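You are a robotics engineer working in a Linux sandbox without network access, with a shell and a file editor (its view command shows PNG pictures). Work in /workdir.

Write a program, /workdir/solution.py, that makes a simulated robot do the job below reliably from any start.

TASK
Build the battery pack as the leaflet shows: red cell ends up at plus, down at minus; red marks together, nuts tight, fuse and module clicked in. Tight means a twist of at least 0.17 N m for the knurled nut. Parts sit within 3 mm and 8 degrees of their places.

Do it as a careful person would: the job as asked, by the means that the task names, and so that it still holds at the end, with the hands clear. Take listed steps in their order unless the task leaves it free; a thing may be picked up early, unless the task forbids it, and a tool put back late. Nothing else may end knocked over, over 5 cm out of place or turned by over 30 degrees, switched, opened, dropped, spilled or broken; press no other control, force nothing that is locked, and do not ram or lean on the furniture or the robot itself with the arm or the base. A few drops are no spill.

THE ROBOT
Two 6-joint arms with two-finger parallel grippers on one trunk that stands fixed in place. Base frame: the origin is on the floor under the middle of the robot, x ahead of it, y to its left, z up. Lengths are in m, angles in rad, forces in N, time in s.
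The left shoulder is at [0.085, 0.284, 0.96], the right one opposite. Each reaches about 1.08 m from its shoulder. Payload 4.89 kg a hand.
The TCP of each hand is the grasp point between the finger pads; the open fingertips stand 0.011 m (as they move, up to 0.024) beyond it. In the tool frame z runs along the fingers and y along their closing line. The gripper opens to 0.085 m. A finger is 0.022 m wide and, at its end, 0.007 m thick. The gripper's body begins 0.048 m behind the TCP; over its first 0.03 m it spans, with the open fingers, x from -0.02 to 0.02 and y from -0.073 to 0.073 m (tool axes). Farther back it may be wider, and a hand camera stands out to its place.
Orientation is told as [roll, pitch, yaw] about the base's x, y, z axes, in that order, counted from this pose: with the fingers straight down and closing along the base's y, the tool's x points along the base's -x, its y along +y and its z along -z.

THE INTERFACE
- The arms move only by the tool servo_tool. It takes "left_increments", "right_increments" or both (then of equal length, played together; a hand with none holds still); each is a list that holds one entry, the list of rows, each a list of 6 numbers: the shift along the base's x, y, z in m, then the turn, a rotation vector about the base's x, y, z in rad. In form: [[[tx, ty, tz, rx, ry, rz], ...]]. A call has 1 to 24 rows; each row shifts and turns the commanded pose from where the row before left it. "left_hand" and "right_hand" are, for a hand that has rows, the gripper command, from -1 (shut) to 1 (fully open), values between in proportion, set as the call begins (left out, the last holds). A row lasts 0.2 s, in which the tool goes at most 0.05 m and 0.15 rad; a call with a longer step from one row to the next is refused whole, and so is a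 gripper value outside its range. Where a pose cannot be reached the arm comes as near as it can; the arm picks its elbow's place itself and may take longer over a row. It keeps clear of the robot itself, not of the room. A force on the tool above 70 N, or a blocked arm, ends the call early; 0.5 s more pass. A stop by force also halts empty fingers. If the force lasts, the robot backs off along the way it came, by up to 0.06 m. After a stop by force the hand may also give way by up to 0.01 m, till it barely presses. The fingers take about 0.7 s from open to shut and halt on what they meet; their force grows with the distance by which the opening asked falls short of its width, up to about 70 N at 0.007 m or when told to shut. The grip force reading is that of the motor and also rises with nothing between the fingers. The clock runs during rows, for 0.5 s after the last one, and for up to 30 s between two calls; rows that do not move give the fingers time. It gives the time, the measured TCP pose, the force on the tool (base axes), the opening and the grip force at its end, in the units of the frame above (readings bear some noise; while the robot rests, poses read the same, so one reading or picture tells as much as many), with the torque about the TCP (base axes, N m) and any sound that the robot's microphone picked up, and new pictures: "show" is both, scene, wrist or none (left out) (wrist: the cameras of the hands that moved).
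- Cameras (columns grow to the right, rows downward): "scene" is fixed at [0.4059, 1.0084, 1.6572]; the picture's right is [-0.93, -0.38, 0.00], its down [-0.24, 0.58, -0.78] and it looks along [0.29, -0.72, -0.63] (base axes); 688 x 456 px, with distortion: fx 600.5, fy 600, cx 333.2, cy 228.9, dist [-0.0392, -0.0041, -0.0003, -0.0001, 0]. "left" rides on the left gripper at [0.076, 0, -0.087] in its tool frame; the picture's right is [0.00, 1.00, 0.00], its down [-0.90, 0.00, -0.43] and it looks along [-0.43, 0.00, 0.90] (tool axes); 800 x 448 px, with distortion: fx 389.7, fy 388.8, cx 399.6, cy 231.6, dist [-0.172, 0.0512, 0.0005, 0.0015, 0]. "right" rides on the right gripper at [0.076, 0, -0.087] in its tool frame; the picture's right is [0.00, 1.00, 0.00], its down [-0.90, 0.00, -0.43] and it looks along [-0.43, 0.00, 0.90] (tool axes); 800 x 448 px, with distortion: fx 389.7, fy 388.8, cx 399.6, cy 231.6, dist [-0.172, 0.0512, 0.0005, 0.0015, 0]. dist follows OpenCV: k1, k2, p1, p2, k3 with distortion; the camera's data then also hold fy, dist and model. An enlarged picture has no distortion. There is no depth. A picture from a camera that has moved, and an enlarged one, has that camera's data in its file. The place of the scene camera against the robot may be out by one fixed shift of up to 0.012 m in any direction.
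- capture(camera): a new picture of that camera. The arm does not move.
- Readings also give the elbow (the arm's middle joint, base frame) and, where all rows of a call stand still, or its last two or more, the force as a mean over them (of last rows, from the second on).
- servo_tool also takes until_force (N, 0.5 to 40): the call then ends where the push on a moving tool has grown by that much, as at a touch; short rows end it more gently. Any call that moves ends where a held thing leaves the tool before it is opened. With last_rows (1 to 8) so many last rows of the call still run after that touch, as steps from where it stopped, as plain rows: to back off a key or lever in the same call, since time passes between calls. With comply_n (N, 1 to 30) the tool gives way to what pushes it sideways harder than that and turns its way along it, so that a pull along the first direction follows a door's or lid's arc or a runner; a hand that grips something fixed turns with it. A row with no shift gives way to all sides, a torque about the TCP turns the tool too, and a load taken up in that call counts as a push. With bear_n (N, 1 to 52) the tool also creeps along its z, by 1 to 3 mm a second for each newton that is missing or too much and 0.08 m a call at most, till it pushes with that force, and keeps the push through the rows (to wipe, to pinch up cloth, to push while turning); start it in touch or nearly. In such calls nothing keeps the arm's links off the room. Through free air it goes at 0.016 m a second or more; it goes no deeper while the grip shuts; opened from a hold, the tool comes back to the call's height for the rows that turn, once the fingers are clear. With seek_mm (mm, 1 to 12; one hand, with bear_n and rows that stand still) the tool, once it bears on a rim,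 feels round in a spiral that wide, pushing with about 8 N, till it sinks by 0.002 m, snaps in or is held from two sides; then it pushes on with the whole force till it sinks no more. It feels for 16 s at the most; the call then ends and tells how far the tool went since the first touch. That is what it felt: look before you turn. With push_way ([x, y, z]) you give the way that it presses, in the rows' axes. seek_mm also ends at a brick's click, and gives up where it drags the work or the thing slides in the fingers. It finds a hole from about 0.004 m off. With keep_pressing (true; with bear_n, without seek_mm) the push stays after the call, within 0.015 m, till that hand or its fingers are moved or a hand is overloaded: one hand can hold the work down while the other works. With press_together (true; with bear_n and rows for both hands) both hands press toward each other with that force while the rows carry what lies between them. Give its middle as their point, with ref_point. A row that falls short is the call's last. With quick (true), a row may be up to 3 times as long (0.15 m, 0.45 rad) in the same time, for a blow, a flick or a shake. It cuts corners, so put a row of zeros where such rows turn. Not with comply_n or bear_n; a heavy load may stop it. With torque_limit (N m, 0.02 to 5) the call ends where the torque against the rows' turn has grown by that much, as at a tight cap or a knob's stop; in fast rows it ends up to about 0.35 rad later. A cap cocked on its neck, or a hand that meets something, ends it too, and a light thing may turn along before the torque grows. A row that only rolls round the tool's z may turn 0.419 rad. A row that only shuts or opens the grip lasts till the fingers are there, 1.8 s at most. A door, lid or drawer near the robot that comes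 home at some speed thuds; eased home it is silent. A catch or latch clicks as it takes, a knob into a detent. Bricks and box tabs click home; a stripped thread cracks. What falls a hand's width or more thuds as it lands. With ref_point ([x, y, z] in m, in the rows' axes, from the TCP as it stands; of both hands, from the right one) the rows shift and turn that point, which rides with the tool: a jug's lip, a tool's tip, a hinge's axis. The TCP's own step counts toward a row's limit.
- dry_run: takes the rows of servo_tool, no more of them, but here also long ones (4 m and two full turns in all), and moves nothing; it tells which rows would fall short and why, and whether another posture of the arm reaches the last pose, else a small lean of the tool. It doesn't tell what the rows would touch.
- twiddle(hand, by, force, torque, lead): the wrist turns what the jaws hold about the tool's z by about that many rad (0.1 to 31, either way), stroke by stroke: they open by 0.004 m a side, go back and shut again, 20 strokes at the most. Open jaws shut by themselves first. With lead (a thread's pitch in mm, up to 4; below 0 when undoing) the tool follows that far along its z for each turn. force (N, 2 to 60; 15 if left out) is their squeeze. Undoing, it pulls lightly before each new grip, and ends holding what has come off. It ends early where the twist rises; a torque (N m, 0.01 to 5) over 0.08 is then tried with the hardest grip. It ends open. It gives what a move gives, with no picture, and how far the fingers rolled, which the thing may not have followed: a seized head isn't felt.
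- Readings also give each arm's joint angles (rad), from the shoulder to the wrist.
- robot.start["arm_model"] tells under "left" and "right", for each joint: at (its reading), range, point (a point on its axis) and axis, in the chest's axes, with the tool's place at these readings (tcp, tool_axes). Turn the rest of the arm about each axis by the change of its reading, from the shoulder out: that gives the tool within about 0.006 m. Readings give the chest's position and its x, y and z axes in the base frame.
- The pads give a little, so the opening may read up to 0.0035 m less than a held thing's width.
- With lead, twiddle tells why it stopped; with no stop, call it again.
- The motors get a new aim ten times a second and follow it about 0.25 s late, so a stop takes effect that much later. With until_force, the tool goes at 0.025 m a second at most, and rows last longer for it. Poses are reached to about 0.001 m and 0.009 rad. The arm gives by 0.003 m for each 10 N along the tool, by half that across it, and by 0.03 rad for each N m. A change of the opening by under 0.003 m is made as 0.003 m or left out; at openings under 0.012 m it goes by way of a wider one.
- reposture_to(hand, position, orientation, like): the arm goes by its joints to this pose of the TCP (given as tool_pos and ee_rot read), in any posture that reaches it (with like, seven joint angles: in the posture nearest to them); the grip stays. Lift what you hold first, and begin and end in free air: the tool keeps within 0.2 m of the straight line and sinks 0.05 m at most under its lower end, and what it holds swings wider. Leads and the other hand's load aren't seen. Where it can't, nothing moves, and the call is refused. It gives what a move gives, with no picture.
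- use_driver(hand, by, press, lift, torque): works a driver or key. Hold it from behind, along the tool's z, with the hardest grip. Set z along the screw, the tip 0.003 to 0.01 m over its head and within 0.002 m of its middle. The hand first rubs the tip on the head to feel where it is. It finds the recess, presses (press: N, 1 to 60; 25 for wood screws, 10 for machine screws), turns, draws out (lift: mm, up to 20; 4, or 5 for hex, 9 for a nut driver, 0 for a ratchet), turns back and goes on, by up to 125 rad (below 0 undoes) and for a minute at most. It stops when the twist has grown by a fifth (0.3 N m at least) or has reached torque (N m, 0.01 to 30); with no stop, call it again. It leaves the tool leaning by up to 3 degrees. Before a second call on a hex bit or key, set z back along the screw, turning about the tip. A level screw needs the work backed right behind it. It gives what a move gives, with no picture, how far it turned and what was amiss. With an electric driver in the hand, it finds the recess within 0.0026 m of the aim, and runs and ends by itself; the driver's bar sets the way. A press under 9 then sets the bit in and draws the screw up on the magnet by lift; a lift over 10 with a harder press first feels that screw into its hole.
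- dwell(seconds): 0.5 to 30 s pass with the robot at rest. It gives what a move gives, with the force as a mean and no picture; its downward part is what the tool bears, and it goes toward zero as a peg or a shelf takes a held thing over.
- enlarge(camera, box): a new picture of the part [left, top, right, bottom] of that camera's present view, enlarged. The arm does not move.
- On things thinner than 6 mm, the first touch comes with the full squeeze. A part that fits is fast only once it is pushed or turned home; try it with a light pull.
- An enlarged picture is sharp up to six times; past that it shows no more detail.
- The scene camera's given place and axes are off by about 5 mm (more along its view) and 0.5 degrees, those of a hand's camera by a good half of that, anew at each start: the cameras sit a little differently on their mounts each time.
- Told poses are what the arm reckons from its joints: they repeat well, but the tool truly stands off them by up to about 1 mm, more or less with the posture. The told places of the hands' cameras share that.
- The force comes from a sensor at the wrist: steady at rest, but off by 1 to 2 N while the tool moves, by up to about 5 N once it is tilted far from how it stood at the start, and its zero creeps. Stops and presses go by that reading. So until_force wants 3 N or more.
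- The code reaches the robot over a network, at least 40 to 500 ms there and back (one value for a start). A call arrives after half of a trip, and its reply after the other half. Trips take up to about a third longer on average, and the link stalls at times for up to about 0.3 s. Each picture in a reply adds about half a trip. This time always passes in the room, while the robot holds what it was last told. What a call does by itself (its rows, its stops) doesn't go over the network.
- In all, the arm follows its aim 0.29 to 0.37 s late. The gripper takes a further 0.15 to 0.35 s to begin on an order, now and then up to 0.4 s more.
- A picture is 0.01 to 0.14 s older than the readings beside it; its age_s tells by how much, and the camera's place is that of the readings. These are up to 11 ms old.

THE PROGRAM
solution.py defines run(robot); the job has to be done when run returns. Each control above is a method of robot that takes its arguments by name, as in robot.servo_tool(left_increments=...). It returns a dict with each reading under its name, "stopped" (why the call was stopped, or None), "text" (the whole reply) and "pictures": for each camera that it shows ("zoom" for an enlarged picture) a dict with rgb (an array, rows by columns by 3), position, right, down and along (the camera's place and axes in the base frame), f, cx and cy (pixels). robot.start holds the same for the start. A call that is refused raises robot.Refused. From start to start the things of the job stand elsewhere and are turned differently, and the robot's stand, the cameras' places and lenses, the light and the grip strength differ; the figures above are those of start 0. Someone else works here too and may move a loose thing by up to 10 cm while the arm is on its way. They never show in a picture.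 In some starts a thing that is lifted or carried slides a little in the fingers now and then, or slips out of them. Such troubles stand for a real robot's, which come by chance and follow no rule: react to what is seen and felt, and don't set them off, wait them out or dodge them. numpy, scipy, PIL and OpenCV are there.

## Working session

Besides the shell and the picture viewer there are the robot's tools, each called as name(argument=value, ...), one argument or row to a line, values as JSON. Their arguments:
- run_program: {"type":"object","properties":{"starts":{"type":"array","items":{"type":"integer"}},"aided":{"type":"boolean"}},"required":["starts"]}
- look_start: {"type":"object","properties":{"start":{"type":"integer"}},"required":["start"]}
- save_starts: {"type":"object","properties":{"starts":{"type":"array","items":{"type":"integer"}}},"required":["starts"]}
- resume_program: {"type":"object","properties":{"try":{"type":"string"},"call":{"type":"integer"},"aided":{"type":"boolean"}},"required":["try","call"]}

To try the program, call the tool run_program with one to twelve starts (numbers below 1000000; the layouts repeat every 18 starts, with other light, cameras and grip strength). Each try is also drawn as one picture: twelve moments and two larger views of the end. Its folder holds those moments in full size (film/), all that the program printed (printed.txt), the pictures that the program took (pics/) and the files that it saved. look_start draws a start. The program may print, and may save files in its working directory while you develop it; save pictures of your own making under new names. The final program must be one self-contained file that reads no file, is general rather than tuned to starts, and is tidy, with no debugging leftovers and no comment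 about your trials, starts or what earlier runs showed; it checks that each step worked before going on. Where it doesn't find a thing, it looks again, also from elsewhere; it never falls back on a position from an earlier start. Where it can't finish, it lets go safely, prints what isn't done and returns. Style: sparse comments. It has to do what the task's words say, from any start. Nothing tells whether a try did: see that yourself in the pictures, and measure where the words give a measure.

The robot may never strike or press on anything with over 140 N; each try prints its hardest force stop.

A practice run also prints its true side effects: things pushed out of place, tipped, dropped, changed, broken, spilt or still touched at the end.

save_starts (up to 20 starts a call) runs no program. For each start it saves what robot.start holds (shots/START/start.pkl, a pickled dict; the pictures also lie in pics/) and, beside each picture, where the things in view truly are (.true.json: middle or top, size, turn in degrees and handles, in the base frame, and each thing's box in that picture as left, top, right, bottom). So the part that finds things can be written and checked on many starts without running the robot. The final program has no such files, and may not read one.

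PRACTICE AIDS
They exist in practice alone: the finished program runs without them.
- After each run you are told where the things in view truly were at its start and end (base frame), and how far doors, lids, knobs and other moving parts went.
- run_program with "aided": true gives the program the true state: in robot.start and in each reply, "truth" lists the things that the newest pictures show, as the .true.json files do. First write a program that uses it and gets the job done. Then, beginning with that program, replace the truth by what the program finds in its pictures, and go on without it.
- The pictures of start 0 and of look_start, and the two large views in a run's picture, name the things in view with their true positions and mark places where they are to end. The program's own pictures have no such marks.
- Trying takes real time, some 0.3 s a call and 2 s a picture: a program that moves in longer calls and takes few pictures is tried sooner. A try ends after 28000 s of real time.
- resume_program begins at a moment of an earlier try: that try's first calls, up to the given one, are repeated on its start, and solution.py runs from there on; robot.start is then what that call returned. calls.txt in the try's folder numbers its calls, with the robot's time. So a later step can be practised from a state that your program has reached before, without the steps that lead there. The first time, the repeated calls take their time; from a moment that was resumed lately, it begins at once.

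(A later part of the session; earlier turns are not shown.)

run_program(
  starts=[256,259,262,266,269],
)

```text
start 256: the program ran to its end; ended at 1582 s after 655 calls; force stops 0; side effects: none; picture: runs/065_start256/film.png
truly, at the start (base frame, m): battery cell middle [0.679, 0.288, 0.785], turned -31.0 degrees; battery cell middle [0.607, 0.26, 0.785], turned -117.0 degrees; battery cell middle [0.65, 0.23, 0.785], turned -65.0 degrees; battery cell middle [0.688, 0.075, 0.785], turned 123.0 degrees; battery cell middle [0.743, 0.345, 0.785], turned 109.0 degrees; battery cell middle [0.71, 0.285, 0.785], turned -65.0 degrees; battery cell middle [0.71, 0.23, 0.785], turned -115.0 degrees; battery cell middle [0.71, 0.175, 0.785], turned -90.0 degrees; nylon sleeve middle [0.676, 0.341, 0.763], turned 47.0 degrees; side guard middle [0.861, -0.145, 0.788], turned -90.0 degrees; nylon sleeve middle [0.619, 0.045, 0.763], turned 128.0 degrees; side guard middle [0.861, -0.275, 0.788], turned -90.0 degrees; cell spacer middle [0.785, -0.21, 0.768], turned -90.0 degrees; contact plate middle [0.668, -0.21, 0.768], turned -90.0 degrees; knurled nut middle [0.612, 0.393, 0.756], turned 150.0 degrees; knurled nut middle [0.664, 0.15, 0.756], turned 83.0 degrees
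truly, at the end (base frame, m): battery cell middle [0.802, -0.02, 0.789], turned -94.0 degrees; battery cell middle [0.757, -0.019, 0.789], turned -145.0 degrees; battery cell middle [0.802, 0.059, 0.789], turned -146.0 degrees; nylon sleeve middle [0.779, -0.048, 0.791], turned 46.0 degrees; side guard middle [0.82, 0.019, 0.789], turned -90.0 degrees; nylon sleeve middle [0.781, 0.088, 0.791], turned 142.0 degrees; side guard middle [0.74, 0.02, 0.789], turned -90.0 degrees; cell spacer middle [0.78, 0.02, 0.814], turned -91.0 degrees; contact plate middle [0.78, 0.019, 0.834], turned -91.0 degrees; knurled nut middle [0.78, -0.048, 0.835], turned -27.0 degrees; knurled nut middle [0.78, 0.088, 0.835], turned 18.0 degrees; blade fuse middle [0.78, 0.04, 0.848], turned 91.0 degrees; balance module middle [0.779, 0.0, 0.854], turned 90.0 degrees
The battery pack is built.

start 259: the program ran to its end; ended at 2100 s after 956 calls; force stops 1, the hardest at 70 N; side effects: none; picture: runs/065_start259/film.png
truly, at the start (base frame, m): battery cell middle [0.722, 0.436, 0.75], turned -2.0 degrees; battery cell middle [0.7, 0.285, 0.785], turned -90.0 degrees; battery cell middle [0.664, 0.263, 0.785], turned -4.0 degrees; battery cell middle [0.658, 0.161, 0.785], turned -166.0 degrees; battery cell middle [0.76, 0.34, 0.785], turned -90.0 degrees; battery cell middle [0.76, 0.285, 0.785], turned -65.0 degrees; battery cell middle [0.76, 0.23, 0.785], turned -115.0 degrees; battery cell middle [0.76, 0.175, 0.785], turned -90.0 degrees; nylon sleeve middle [0.842, 0.364, 0.763], turned 110.0 degrees; side guard middle [0.911, -0.145, 0.788], turned -90.0 degrees; nylon sleeve middle [0.717, 0.245, 0.763], turned 161.0 degrees; side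 guard middle [0.911, -0.275, 0.788], turned -90.0 degrees; cell spacer middle [0.835, -0.21, 0.768], turned -90.0 degrees; contact plate middle [0.718, -0.21, 0.768], turned -90.0 degrees; knurled nut middle [0.657, 0.389, 0.756], turned -154.0 degrees; knurled nut middle [0.664, 0.021, 0.756], turned 83.0 degrees
truly, at the end (base frame, m): battery cell middle [0.852, -0.018, 0.789], turned -141.0 degrees; battery cell middle [0.808, -0.018, 0.789], turned 153.0 degrees; battery cell middle [0.809, 0.06, 0.789], turned -150.0 degrees; nylon sleeve middle [0.831, 0.089, 0.791], turned 110.0 degrees; side guard middle [0.79, 0.021, 0.789], turned -90.0 degrees; nylon sleeve middle [0.83, -0.047, 0.791], turned 167.0 degrees; side guard middle [0.87, 0.021, 0.789], turned -90.0 degrees; cell spacer middle [0.83, 0.021, 0.814], turned -90.0 degrees; contact plate middle [0.83, 0.022, 0.834], turned -90.0 degrees; knurled nut middle [0.83, -0.047, 0.835], turned -18.0 degrees; knurled nut middle [0.831, 0.089, 0.835], turned 137.0 degrees; blade fuse middle [0.83, 0.043, 0.848], turned 90.0 degrees; balance module middle [0.83, 0.003, 0.854], turned 90.0 degrees
While putting in the guard at x -40: the right arm was stopped: stopped in row 3 (right hand): the held thing left the tool; the commanded pose is now the measured one.
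While putting in the guard at x -40: the guard is not where it was.
While putting in the guard at x -40: the guard is not where it was.
While putting in the guard at x -40: the guard is not where it was.
While putting in the guard at x -40: the guard is not where it was.
While putting in the nut at y 68: the left arm was stopped: stopped in row 8 (left hand): the held thing left the tool; the commanded pose is now the measured one.
While putting in the nut at y 68: the nut sits askew in the fingers.
While putting in the nut at y -68: the left arm was stopped: stopped in row 7 (left hand): the held thing left the tool; the commanded pose is now the measured one.
The battery pack is built.

start 262: the program ran to its end; ended at 1339 s after 664 calls; force stops 0; side effects: none; picture: runs/065_start262/film.png
truly, at the start (base frame, m): battery cell middle [0.641, 0.333, 0.785], turned -32.0 degrees; battery cell middle [0.63, 0.262, 0.785], turned 26.0 degrees; battery cell middle [0.624, 0.18, 0.785], turned 2.0 degrees; battery cell middle [0.691, 0.053, 0.785], turned -12.0 degrees; battery cell middle [0.736, 0.29, 0.785], turned -24.0 degrees; battery cell middle [0.71, 0.235, 0.785], turned -65.0 degrees; battery cell middle [0.71, 0.18, 0.785], turned -115.0 degrees; battery cell middle [0.71, 0.125, 0.785], turned -90.0 degrees; nylon sleeve middle [0.803, 0.276, 0.763], turned 32.0 degrees; side guard middle [0.861, -0.195, 0.788], turned -90.0 degrees; nylon sleeve middle [0.759, 0.077, 0.763], turned 133.0 degrees; side guard middle [0.861, -0.325, 0.788], turned -90.0 degrees; cell spacer middle [0.795, -0.362, 0.763], turned -84.0 degrees; contact plate middle [0.668, -0.26, 0.768], turned -90.0 degrees; knurled nut middle [0.615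, 0.052, 0.756], turned 156.0 degrees; knurled nut middle [0.697, -0.009, 0.756], turned 112.0 degrees
truly, at the end (base frame, m): battery cell middle [0.757, -0.069, 0.789], turned -177.0 degrees; battery cell middle [0.801, -0.07, 0.789], turned 56.0 degrees; battery cell middle [0.802, 0.008, 0.789], turned -178.0 degrees; nylon sleeve middle [0.779, 0.038, 0.791], turned 32.0 degrees; nylon sleeve middle [0.779, -0.098, 0.791], turned 56.0 degrees; side guard middle [0.74, -0.031, 0.789], turned 90.0 degrees; cell spacer middle [0.779, -0.03, 0.814], turned 90.0 degrees; contact plate middle [0.779, -0.031, 0.834], turned -90.0 degrees; knurled nut middle [0.78, 0.038, 0.835], turned 75.0 degrees; knurled nut middle [0.779, -0.098, 0.835], turned 58.0 degrees; blade fuse middle [0.779, -0.01, 0.848], turned -89.0 degrees; balance module middle [0.779, -0.05, 0.854], turned 90.0 degrees
The battery pack is built.

start 266: the program ran to its end; ended at 1279 s after 638 calls; force stops 0; side effects: none; picture: runs/065_start266/film.png
truly, at the start (base frame, m): battery cell middle [0.71, 0.392, 0.785], turned -85.0 degrees; battery cell middle [0.75, 0.335, 0.785], turned -90.0 degrees; battery cell middle [0.75, 0.28, 0.785], turned -65.0 degrees; battery cell middle [0.715, 0.174, 0.785], turned 4.0 degrees; battery cell middle [0.784, 0.415, 0.785], turned -2.0 degrees; battery cell middle [0.791, 0.371, 0.785], turned -35.0 degrees; battery cell middle [0.787, 0.292, 0.785], turned 88.0 degrees; battery cell middle [0.84, 0.18, 0.785], turned 20.0 degrees; nylon sleeve middle [0.921, 0.356, 0.763], turned 74.0 degrees; side guard middle [0.961, -0.095, 0.788], turned -90.0 degrees; nylon sleeve middle [0.828, 0.42, 0.763], turned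 60.0 degrees; side guard middle [0.961, -0.225, 0.788], turned -90.0 degrees; cell spacer middle [0.885, -0.16, 0.768], turned -90.0 degrees; contact plate middle [0.771, -0.139, 0.768], turned -98.0 degrees; knurled nut middle [0.807, 0.253, 0.756], turned -153.0 degrees; knurled nut middle [0.752, 0.17, 0.756], turned -9.0 degrees
truly, at the end (base frame, m): battery cell middle [0.902, 0.031, 0.789], turned -110.0 degrees; battery cell middle [0.857, 0.031, 0.789], turned -119.0 degrees; nylon sleeve middle [0.879, 0.002, 0.791], turned -14.0 degrees; side guard middle [0.84, 0.071, 0.789], turned -90.0 degrees; nylon sleeve middle [0.88, 0.138, 0.791], turned 31.0 degrees; side guard middle [0.92, 0.07, 0.789], turned -90.0 degrees; cell spacer middle [0.879, 0.07, 0.814], turned -90.0 degrees; contact plate middle [0.88, 0.07, 0.834], turned -91.0 degrees; knurled nut middle [0.879, 0.002, 0.835], turned -155.0 degrees; knurled nut middle [0.88, 0.138, 0.835], turned -75.0 degrees; blade fuse middle [0.88, 0.091, 0.848], turned 90.0 degrees; balance module middle [0.879, 0.051, 0.854], turned 90.0 degrees
The battery pack is built.

start 269: the program ran to its end; ended at 1740 s after 839 calls; force stops 0; side effects: none; picture: runs/065_start269/film.png
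truly, at the start (base frame, m): battery cell middle [0.657, 0.288, 0.785], turned -55.0 degrees; battery cell middle [0.65, 0.185, 0.785], turned -90.0 degrees; battery cell middle [0.623, 0.074, 0.785], turned -111.0 degrees; battery cell middle [0.648, 0.032, 0.785], turned 0.0 degrees; battery cell middle [0.704, 0.282, 0.785], turned -15.0 degrees; battery cell middle [0.723, 0.16, 0.785], turned 95.0 degrees; battery cell middle [0.729, 0.112, 0.785], turned -45.0 degrees; battery cell middle [0.734, 0.035, 0.785], turned 123.0 degrees; nylon sleeve middle [0.61, 0.203, 0.763], turned 140.0 degrees; side guard middle [0.861, -0.245, 0.788], turned -90.0 degrees; nylon sleeve middle [0.826, 0.059, 0.763], turned -125.0 degrees; side guard middle [0.861, -0.375, 0.788], turned -90.0 degrees; cell spacer middle [0.784, -0.354, 0.767], turned 86.0 degrees; contact plate middle [0.668, -0.31, 0.768], turned -90.0 degrees; knurled nut middle [0.797, 0.311, 0.751], turned 171.0 degrees; knurled nut middle [0.608, 0.268, 0.756], turned 165.0 degrees
truly, at the end (base frame, m): battery cell middle [0.758, -0.119, 0.789], turned -12.0 degrees; battery cell middle [0.802, -0.12, 0.789], turned 46.0 degrees; battery cell middle [0.803, -0.042, 0.789], turned 19.0 degrees; nylon sleeve middle [0.781, -0.013, 0.791], turned 155.0 degrees; nylon sleeve middle [0.78, -0.148, 0.791], turned -80.0 degrees; side guard middle [0.74, -0.081, 0.789], turned 90.0 degrees; cell spacer middle [0.78, -0.08, 0.814], turned 90.0 degrees; contact plate middle [0.78, -0.081, 0.834], turned -91.0 degrees; knurled nut middle [0.78, -0.148, 0.835], turned -112.0 degrees; knurled nut middle [0.78, -0.012, 0.835], turned 139.0 degrees; blade fuse middle [0.78, -0.059, 0.848], turned 90.0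 degrees; balance module middle [0.78, -0.099, 0.854], turned 90.0 degrees
While putting in the cell at x -22, y -39: the right arm was stopped: stopped in row 6 (right hand): the held thing left the tool; the commanded pose is now the measured one.
While putting in the cell at x -22, y -39: there is no free way for the left arm.
While putting in the cell at x 22, y -13: the right arm was stopped: stopped in row 3 (right hand): the held thing left the tool; the commanded pose is now the measured one.
While putting in the cell at x 22, y 39: the left arm was stopped: stopped in row 10 (left hand): the held thing left the tool; the commanded pose is now the measured one.
While putting in the nut at y -68: the left arm was stopped: stopped in row 19 (left hand): the held thing left the tool; the commanded pose is now the measured one.
While putting in the module: the right arm was stopped: stopped in row 12 (right hand): the held thing left the tool; the commanded pose is now the measured one.
The battery pack is built.
```

View /workdir/runs/065_start259/film.png

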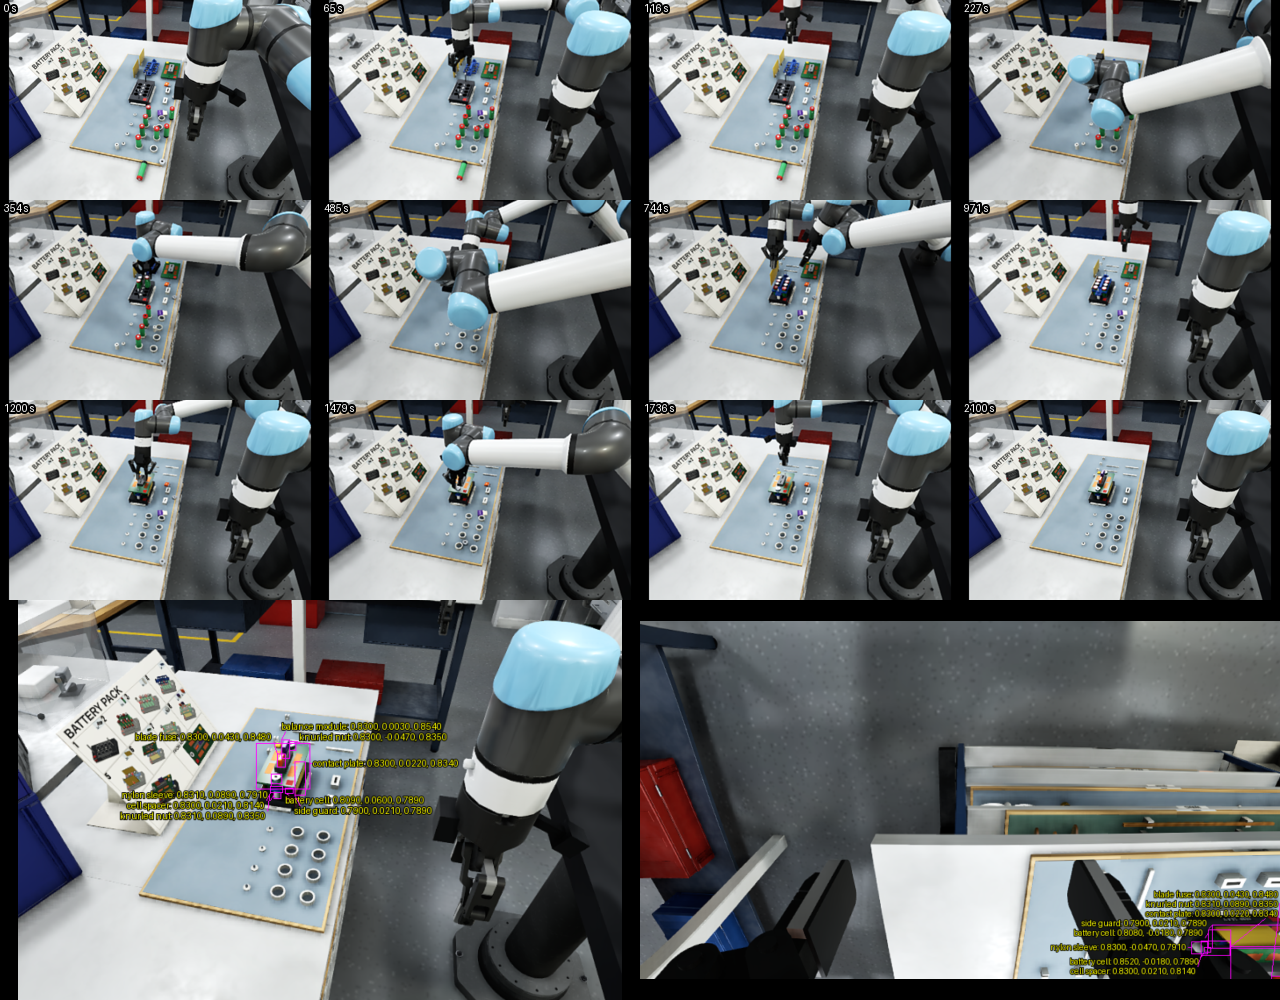

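View /workdir/runs/065_start269/film.png

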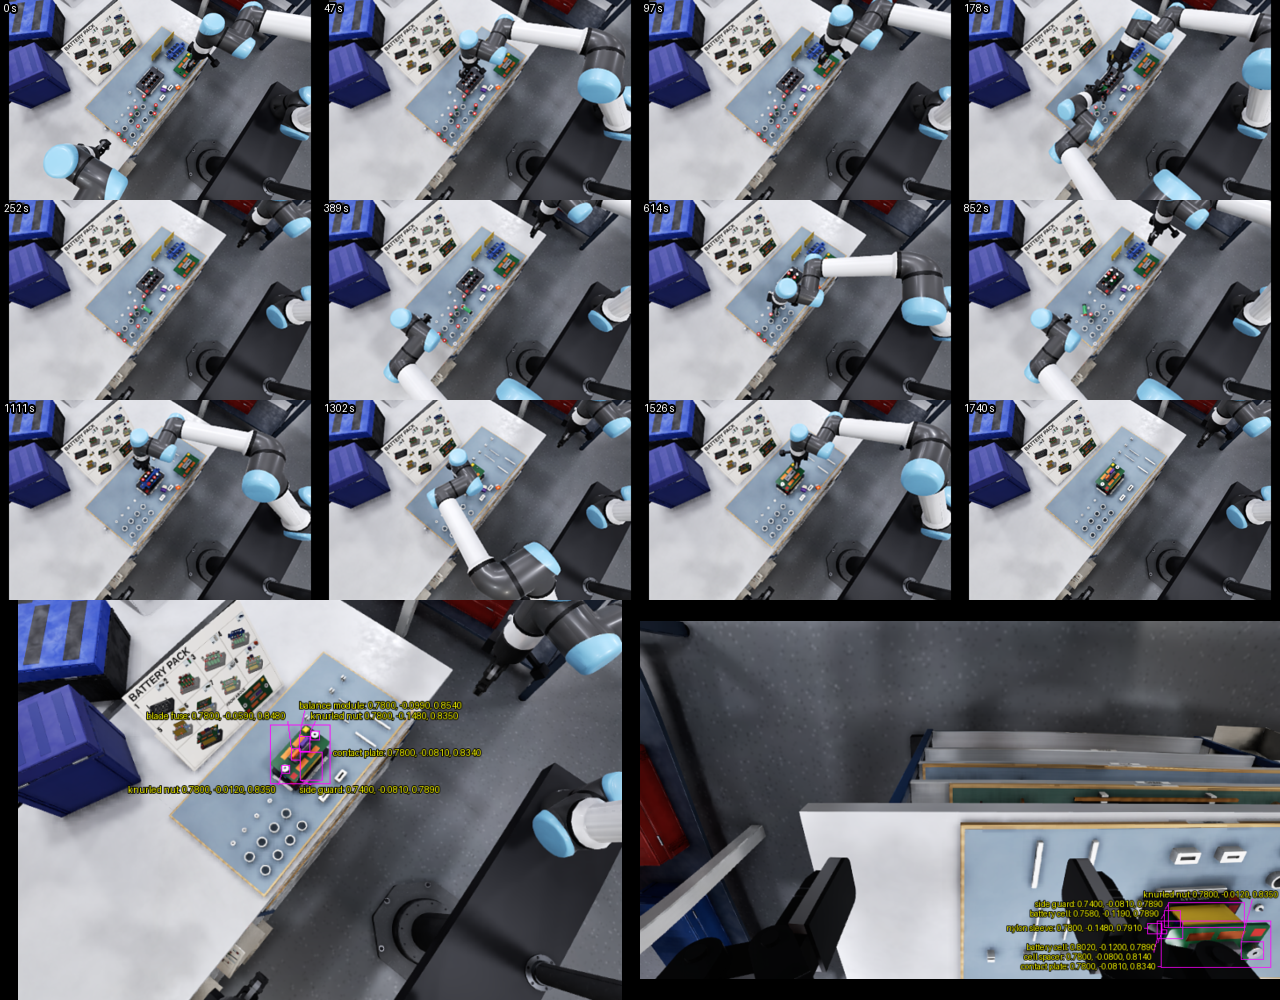

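```bash
cd /workdir; ls runs/065_start259
```

```text
calls.txt
film
film.png
pics
printed.txt
solution.py
```

```bash
cd /workdir; head -c 1500 runs/065_start259/calls.txt; echo ...; grep -n -i -E "force|stopp" runs/065_start259/calls.txt | grep -v until_force | head -20; ls runs/065_start259/pics | wc -l; ls runs/065_start259/pics | tail -20; ls runs | tail -12
```

```text
1 3.2 s servo_tool
2 6.5 s servo_tool
3 6.7 s capture
4 12.5 s servo_tool
5 12.7 s capture
6 14.7 s servo_tool
7 14.9 s capture
8 18.6 s servo_tool
9 18.9 s capture
10 21.8 s servo_tool
11 22.0 s capture
12 26.4 s servo_tool
13 26.6 s capture
14 32.6 s servo_tool
15 33.9 s servo_tool
16 34.1 s capture
17 51.3 s servo_tool
18 55.9 s servo_tool
19 56.2 s capture
20 58.2 s servo_tool
21 58.4 s capture
22 62.2 s servo_tool
23 62.5 s capture
24 65.5 s servo_tool
25 65.8 s capture
26 70.1 s servo_tool
27 70.4 s capture
28 76.4 s servo_tool
29 77.8 s servo_tool
30 78.0 s capture
31 91.1 s servo_tool
32 93.9 s servo_tool
33 94.1 s capture
34 96.1 s servo_tool
35 96.4 s capture
36 98.5 s servo_tool
37 98.7 s capture
38 100.7 s servo_tool
39 100.9 s capture
40 103.4 s servo_tool
41 103.7 s capture
42 105.6 s servo_tool
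43 105.8 s capture
44 109.7 s servo_tool
45 113.2 s servo_tool
46 113.4 s capture
47 115.3 s servo_tool
48 115.6 s capture
49 117.9 s servo_tool
50 118.2 s capture
51 120.1 s servo_tool
52 120.3 s capture
53 150.3 s servo_tool
54 150.6 s capture
55 152.8 s servo_tool
56 155.8 s servo_tool
57 158.2 s servo_tool
58 159.8 s servo_tool
59 163.4 s servo_tool
60 167.3 s servo_tool
61 167.5 s capture
62 169.6 s servo_tool
63 173.1 s servo_tool
64 175.5 s servo_tool
65 177.2 s servo_tool
66 178.9 s servo_tool
67 183.2 s servo_tool
68 187.2 s servo_tool
69 187.4 s capture
70 189.7 s servo_tool
71 191.8 s servo_tool
72 192.0 s capture
73 194.4 s servo_tool
74 195.9 s servo_tool
75...
462
950_right.json
950_right.png
955_right.json
955_right.png
957_zoom.json
957_zoom.png
966_right.json
966_right.png
974_right.json
974_right.png
980_right.json
980_right.png
985_right.json
985_right.png
987_right.json
987_right.png
994_right.json
994_right.png
999_right.json
999_right.png
062_start217
063_start217
064_start235
064_start239
064_start247
064_start252
064_start254
065_start256
065_start259
065_start262
065_start266
065_start269
```

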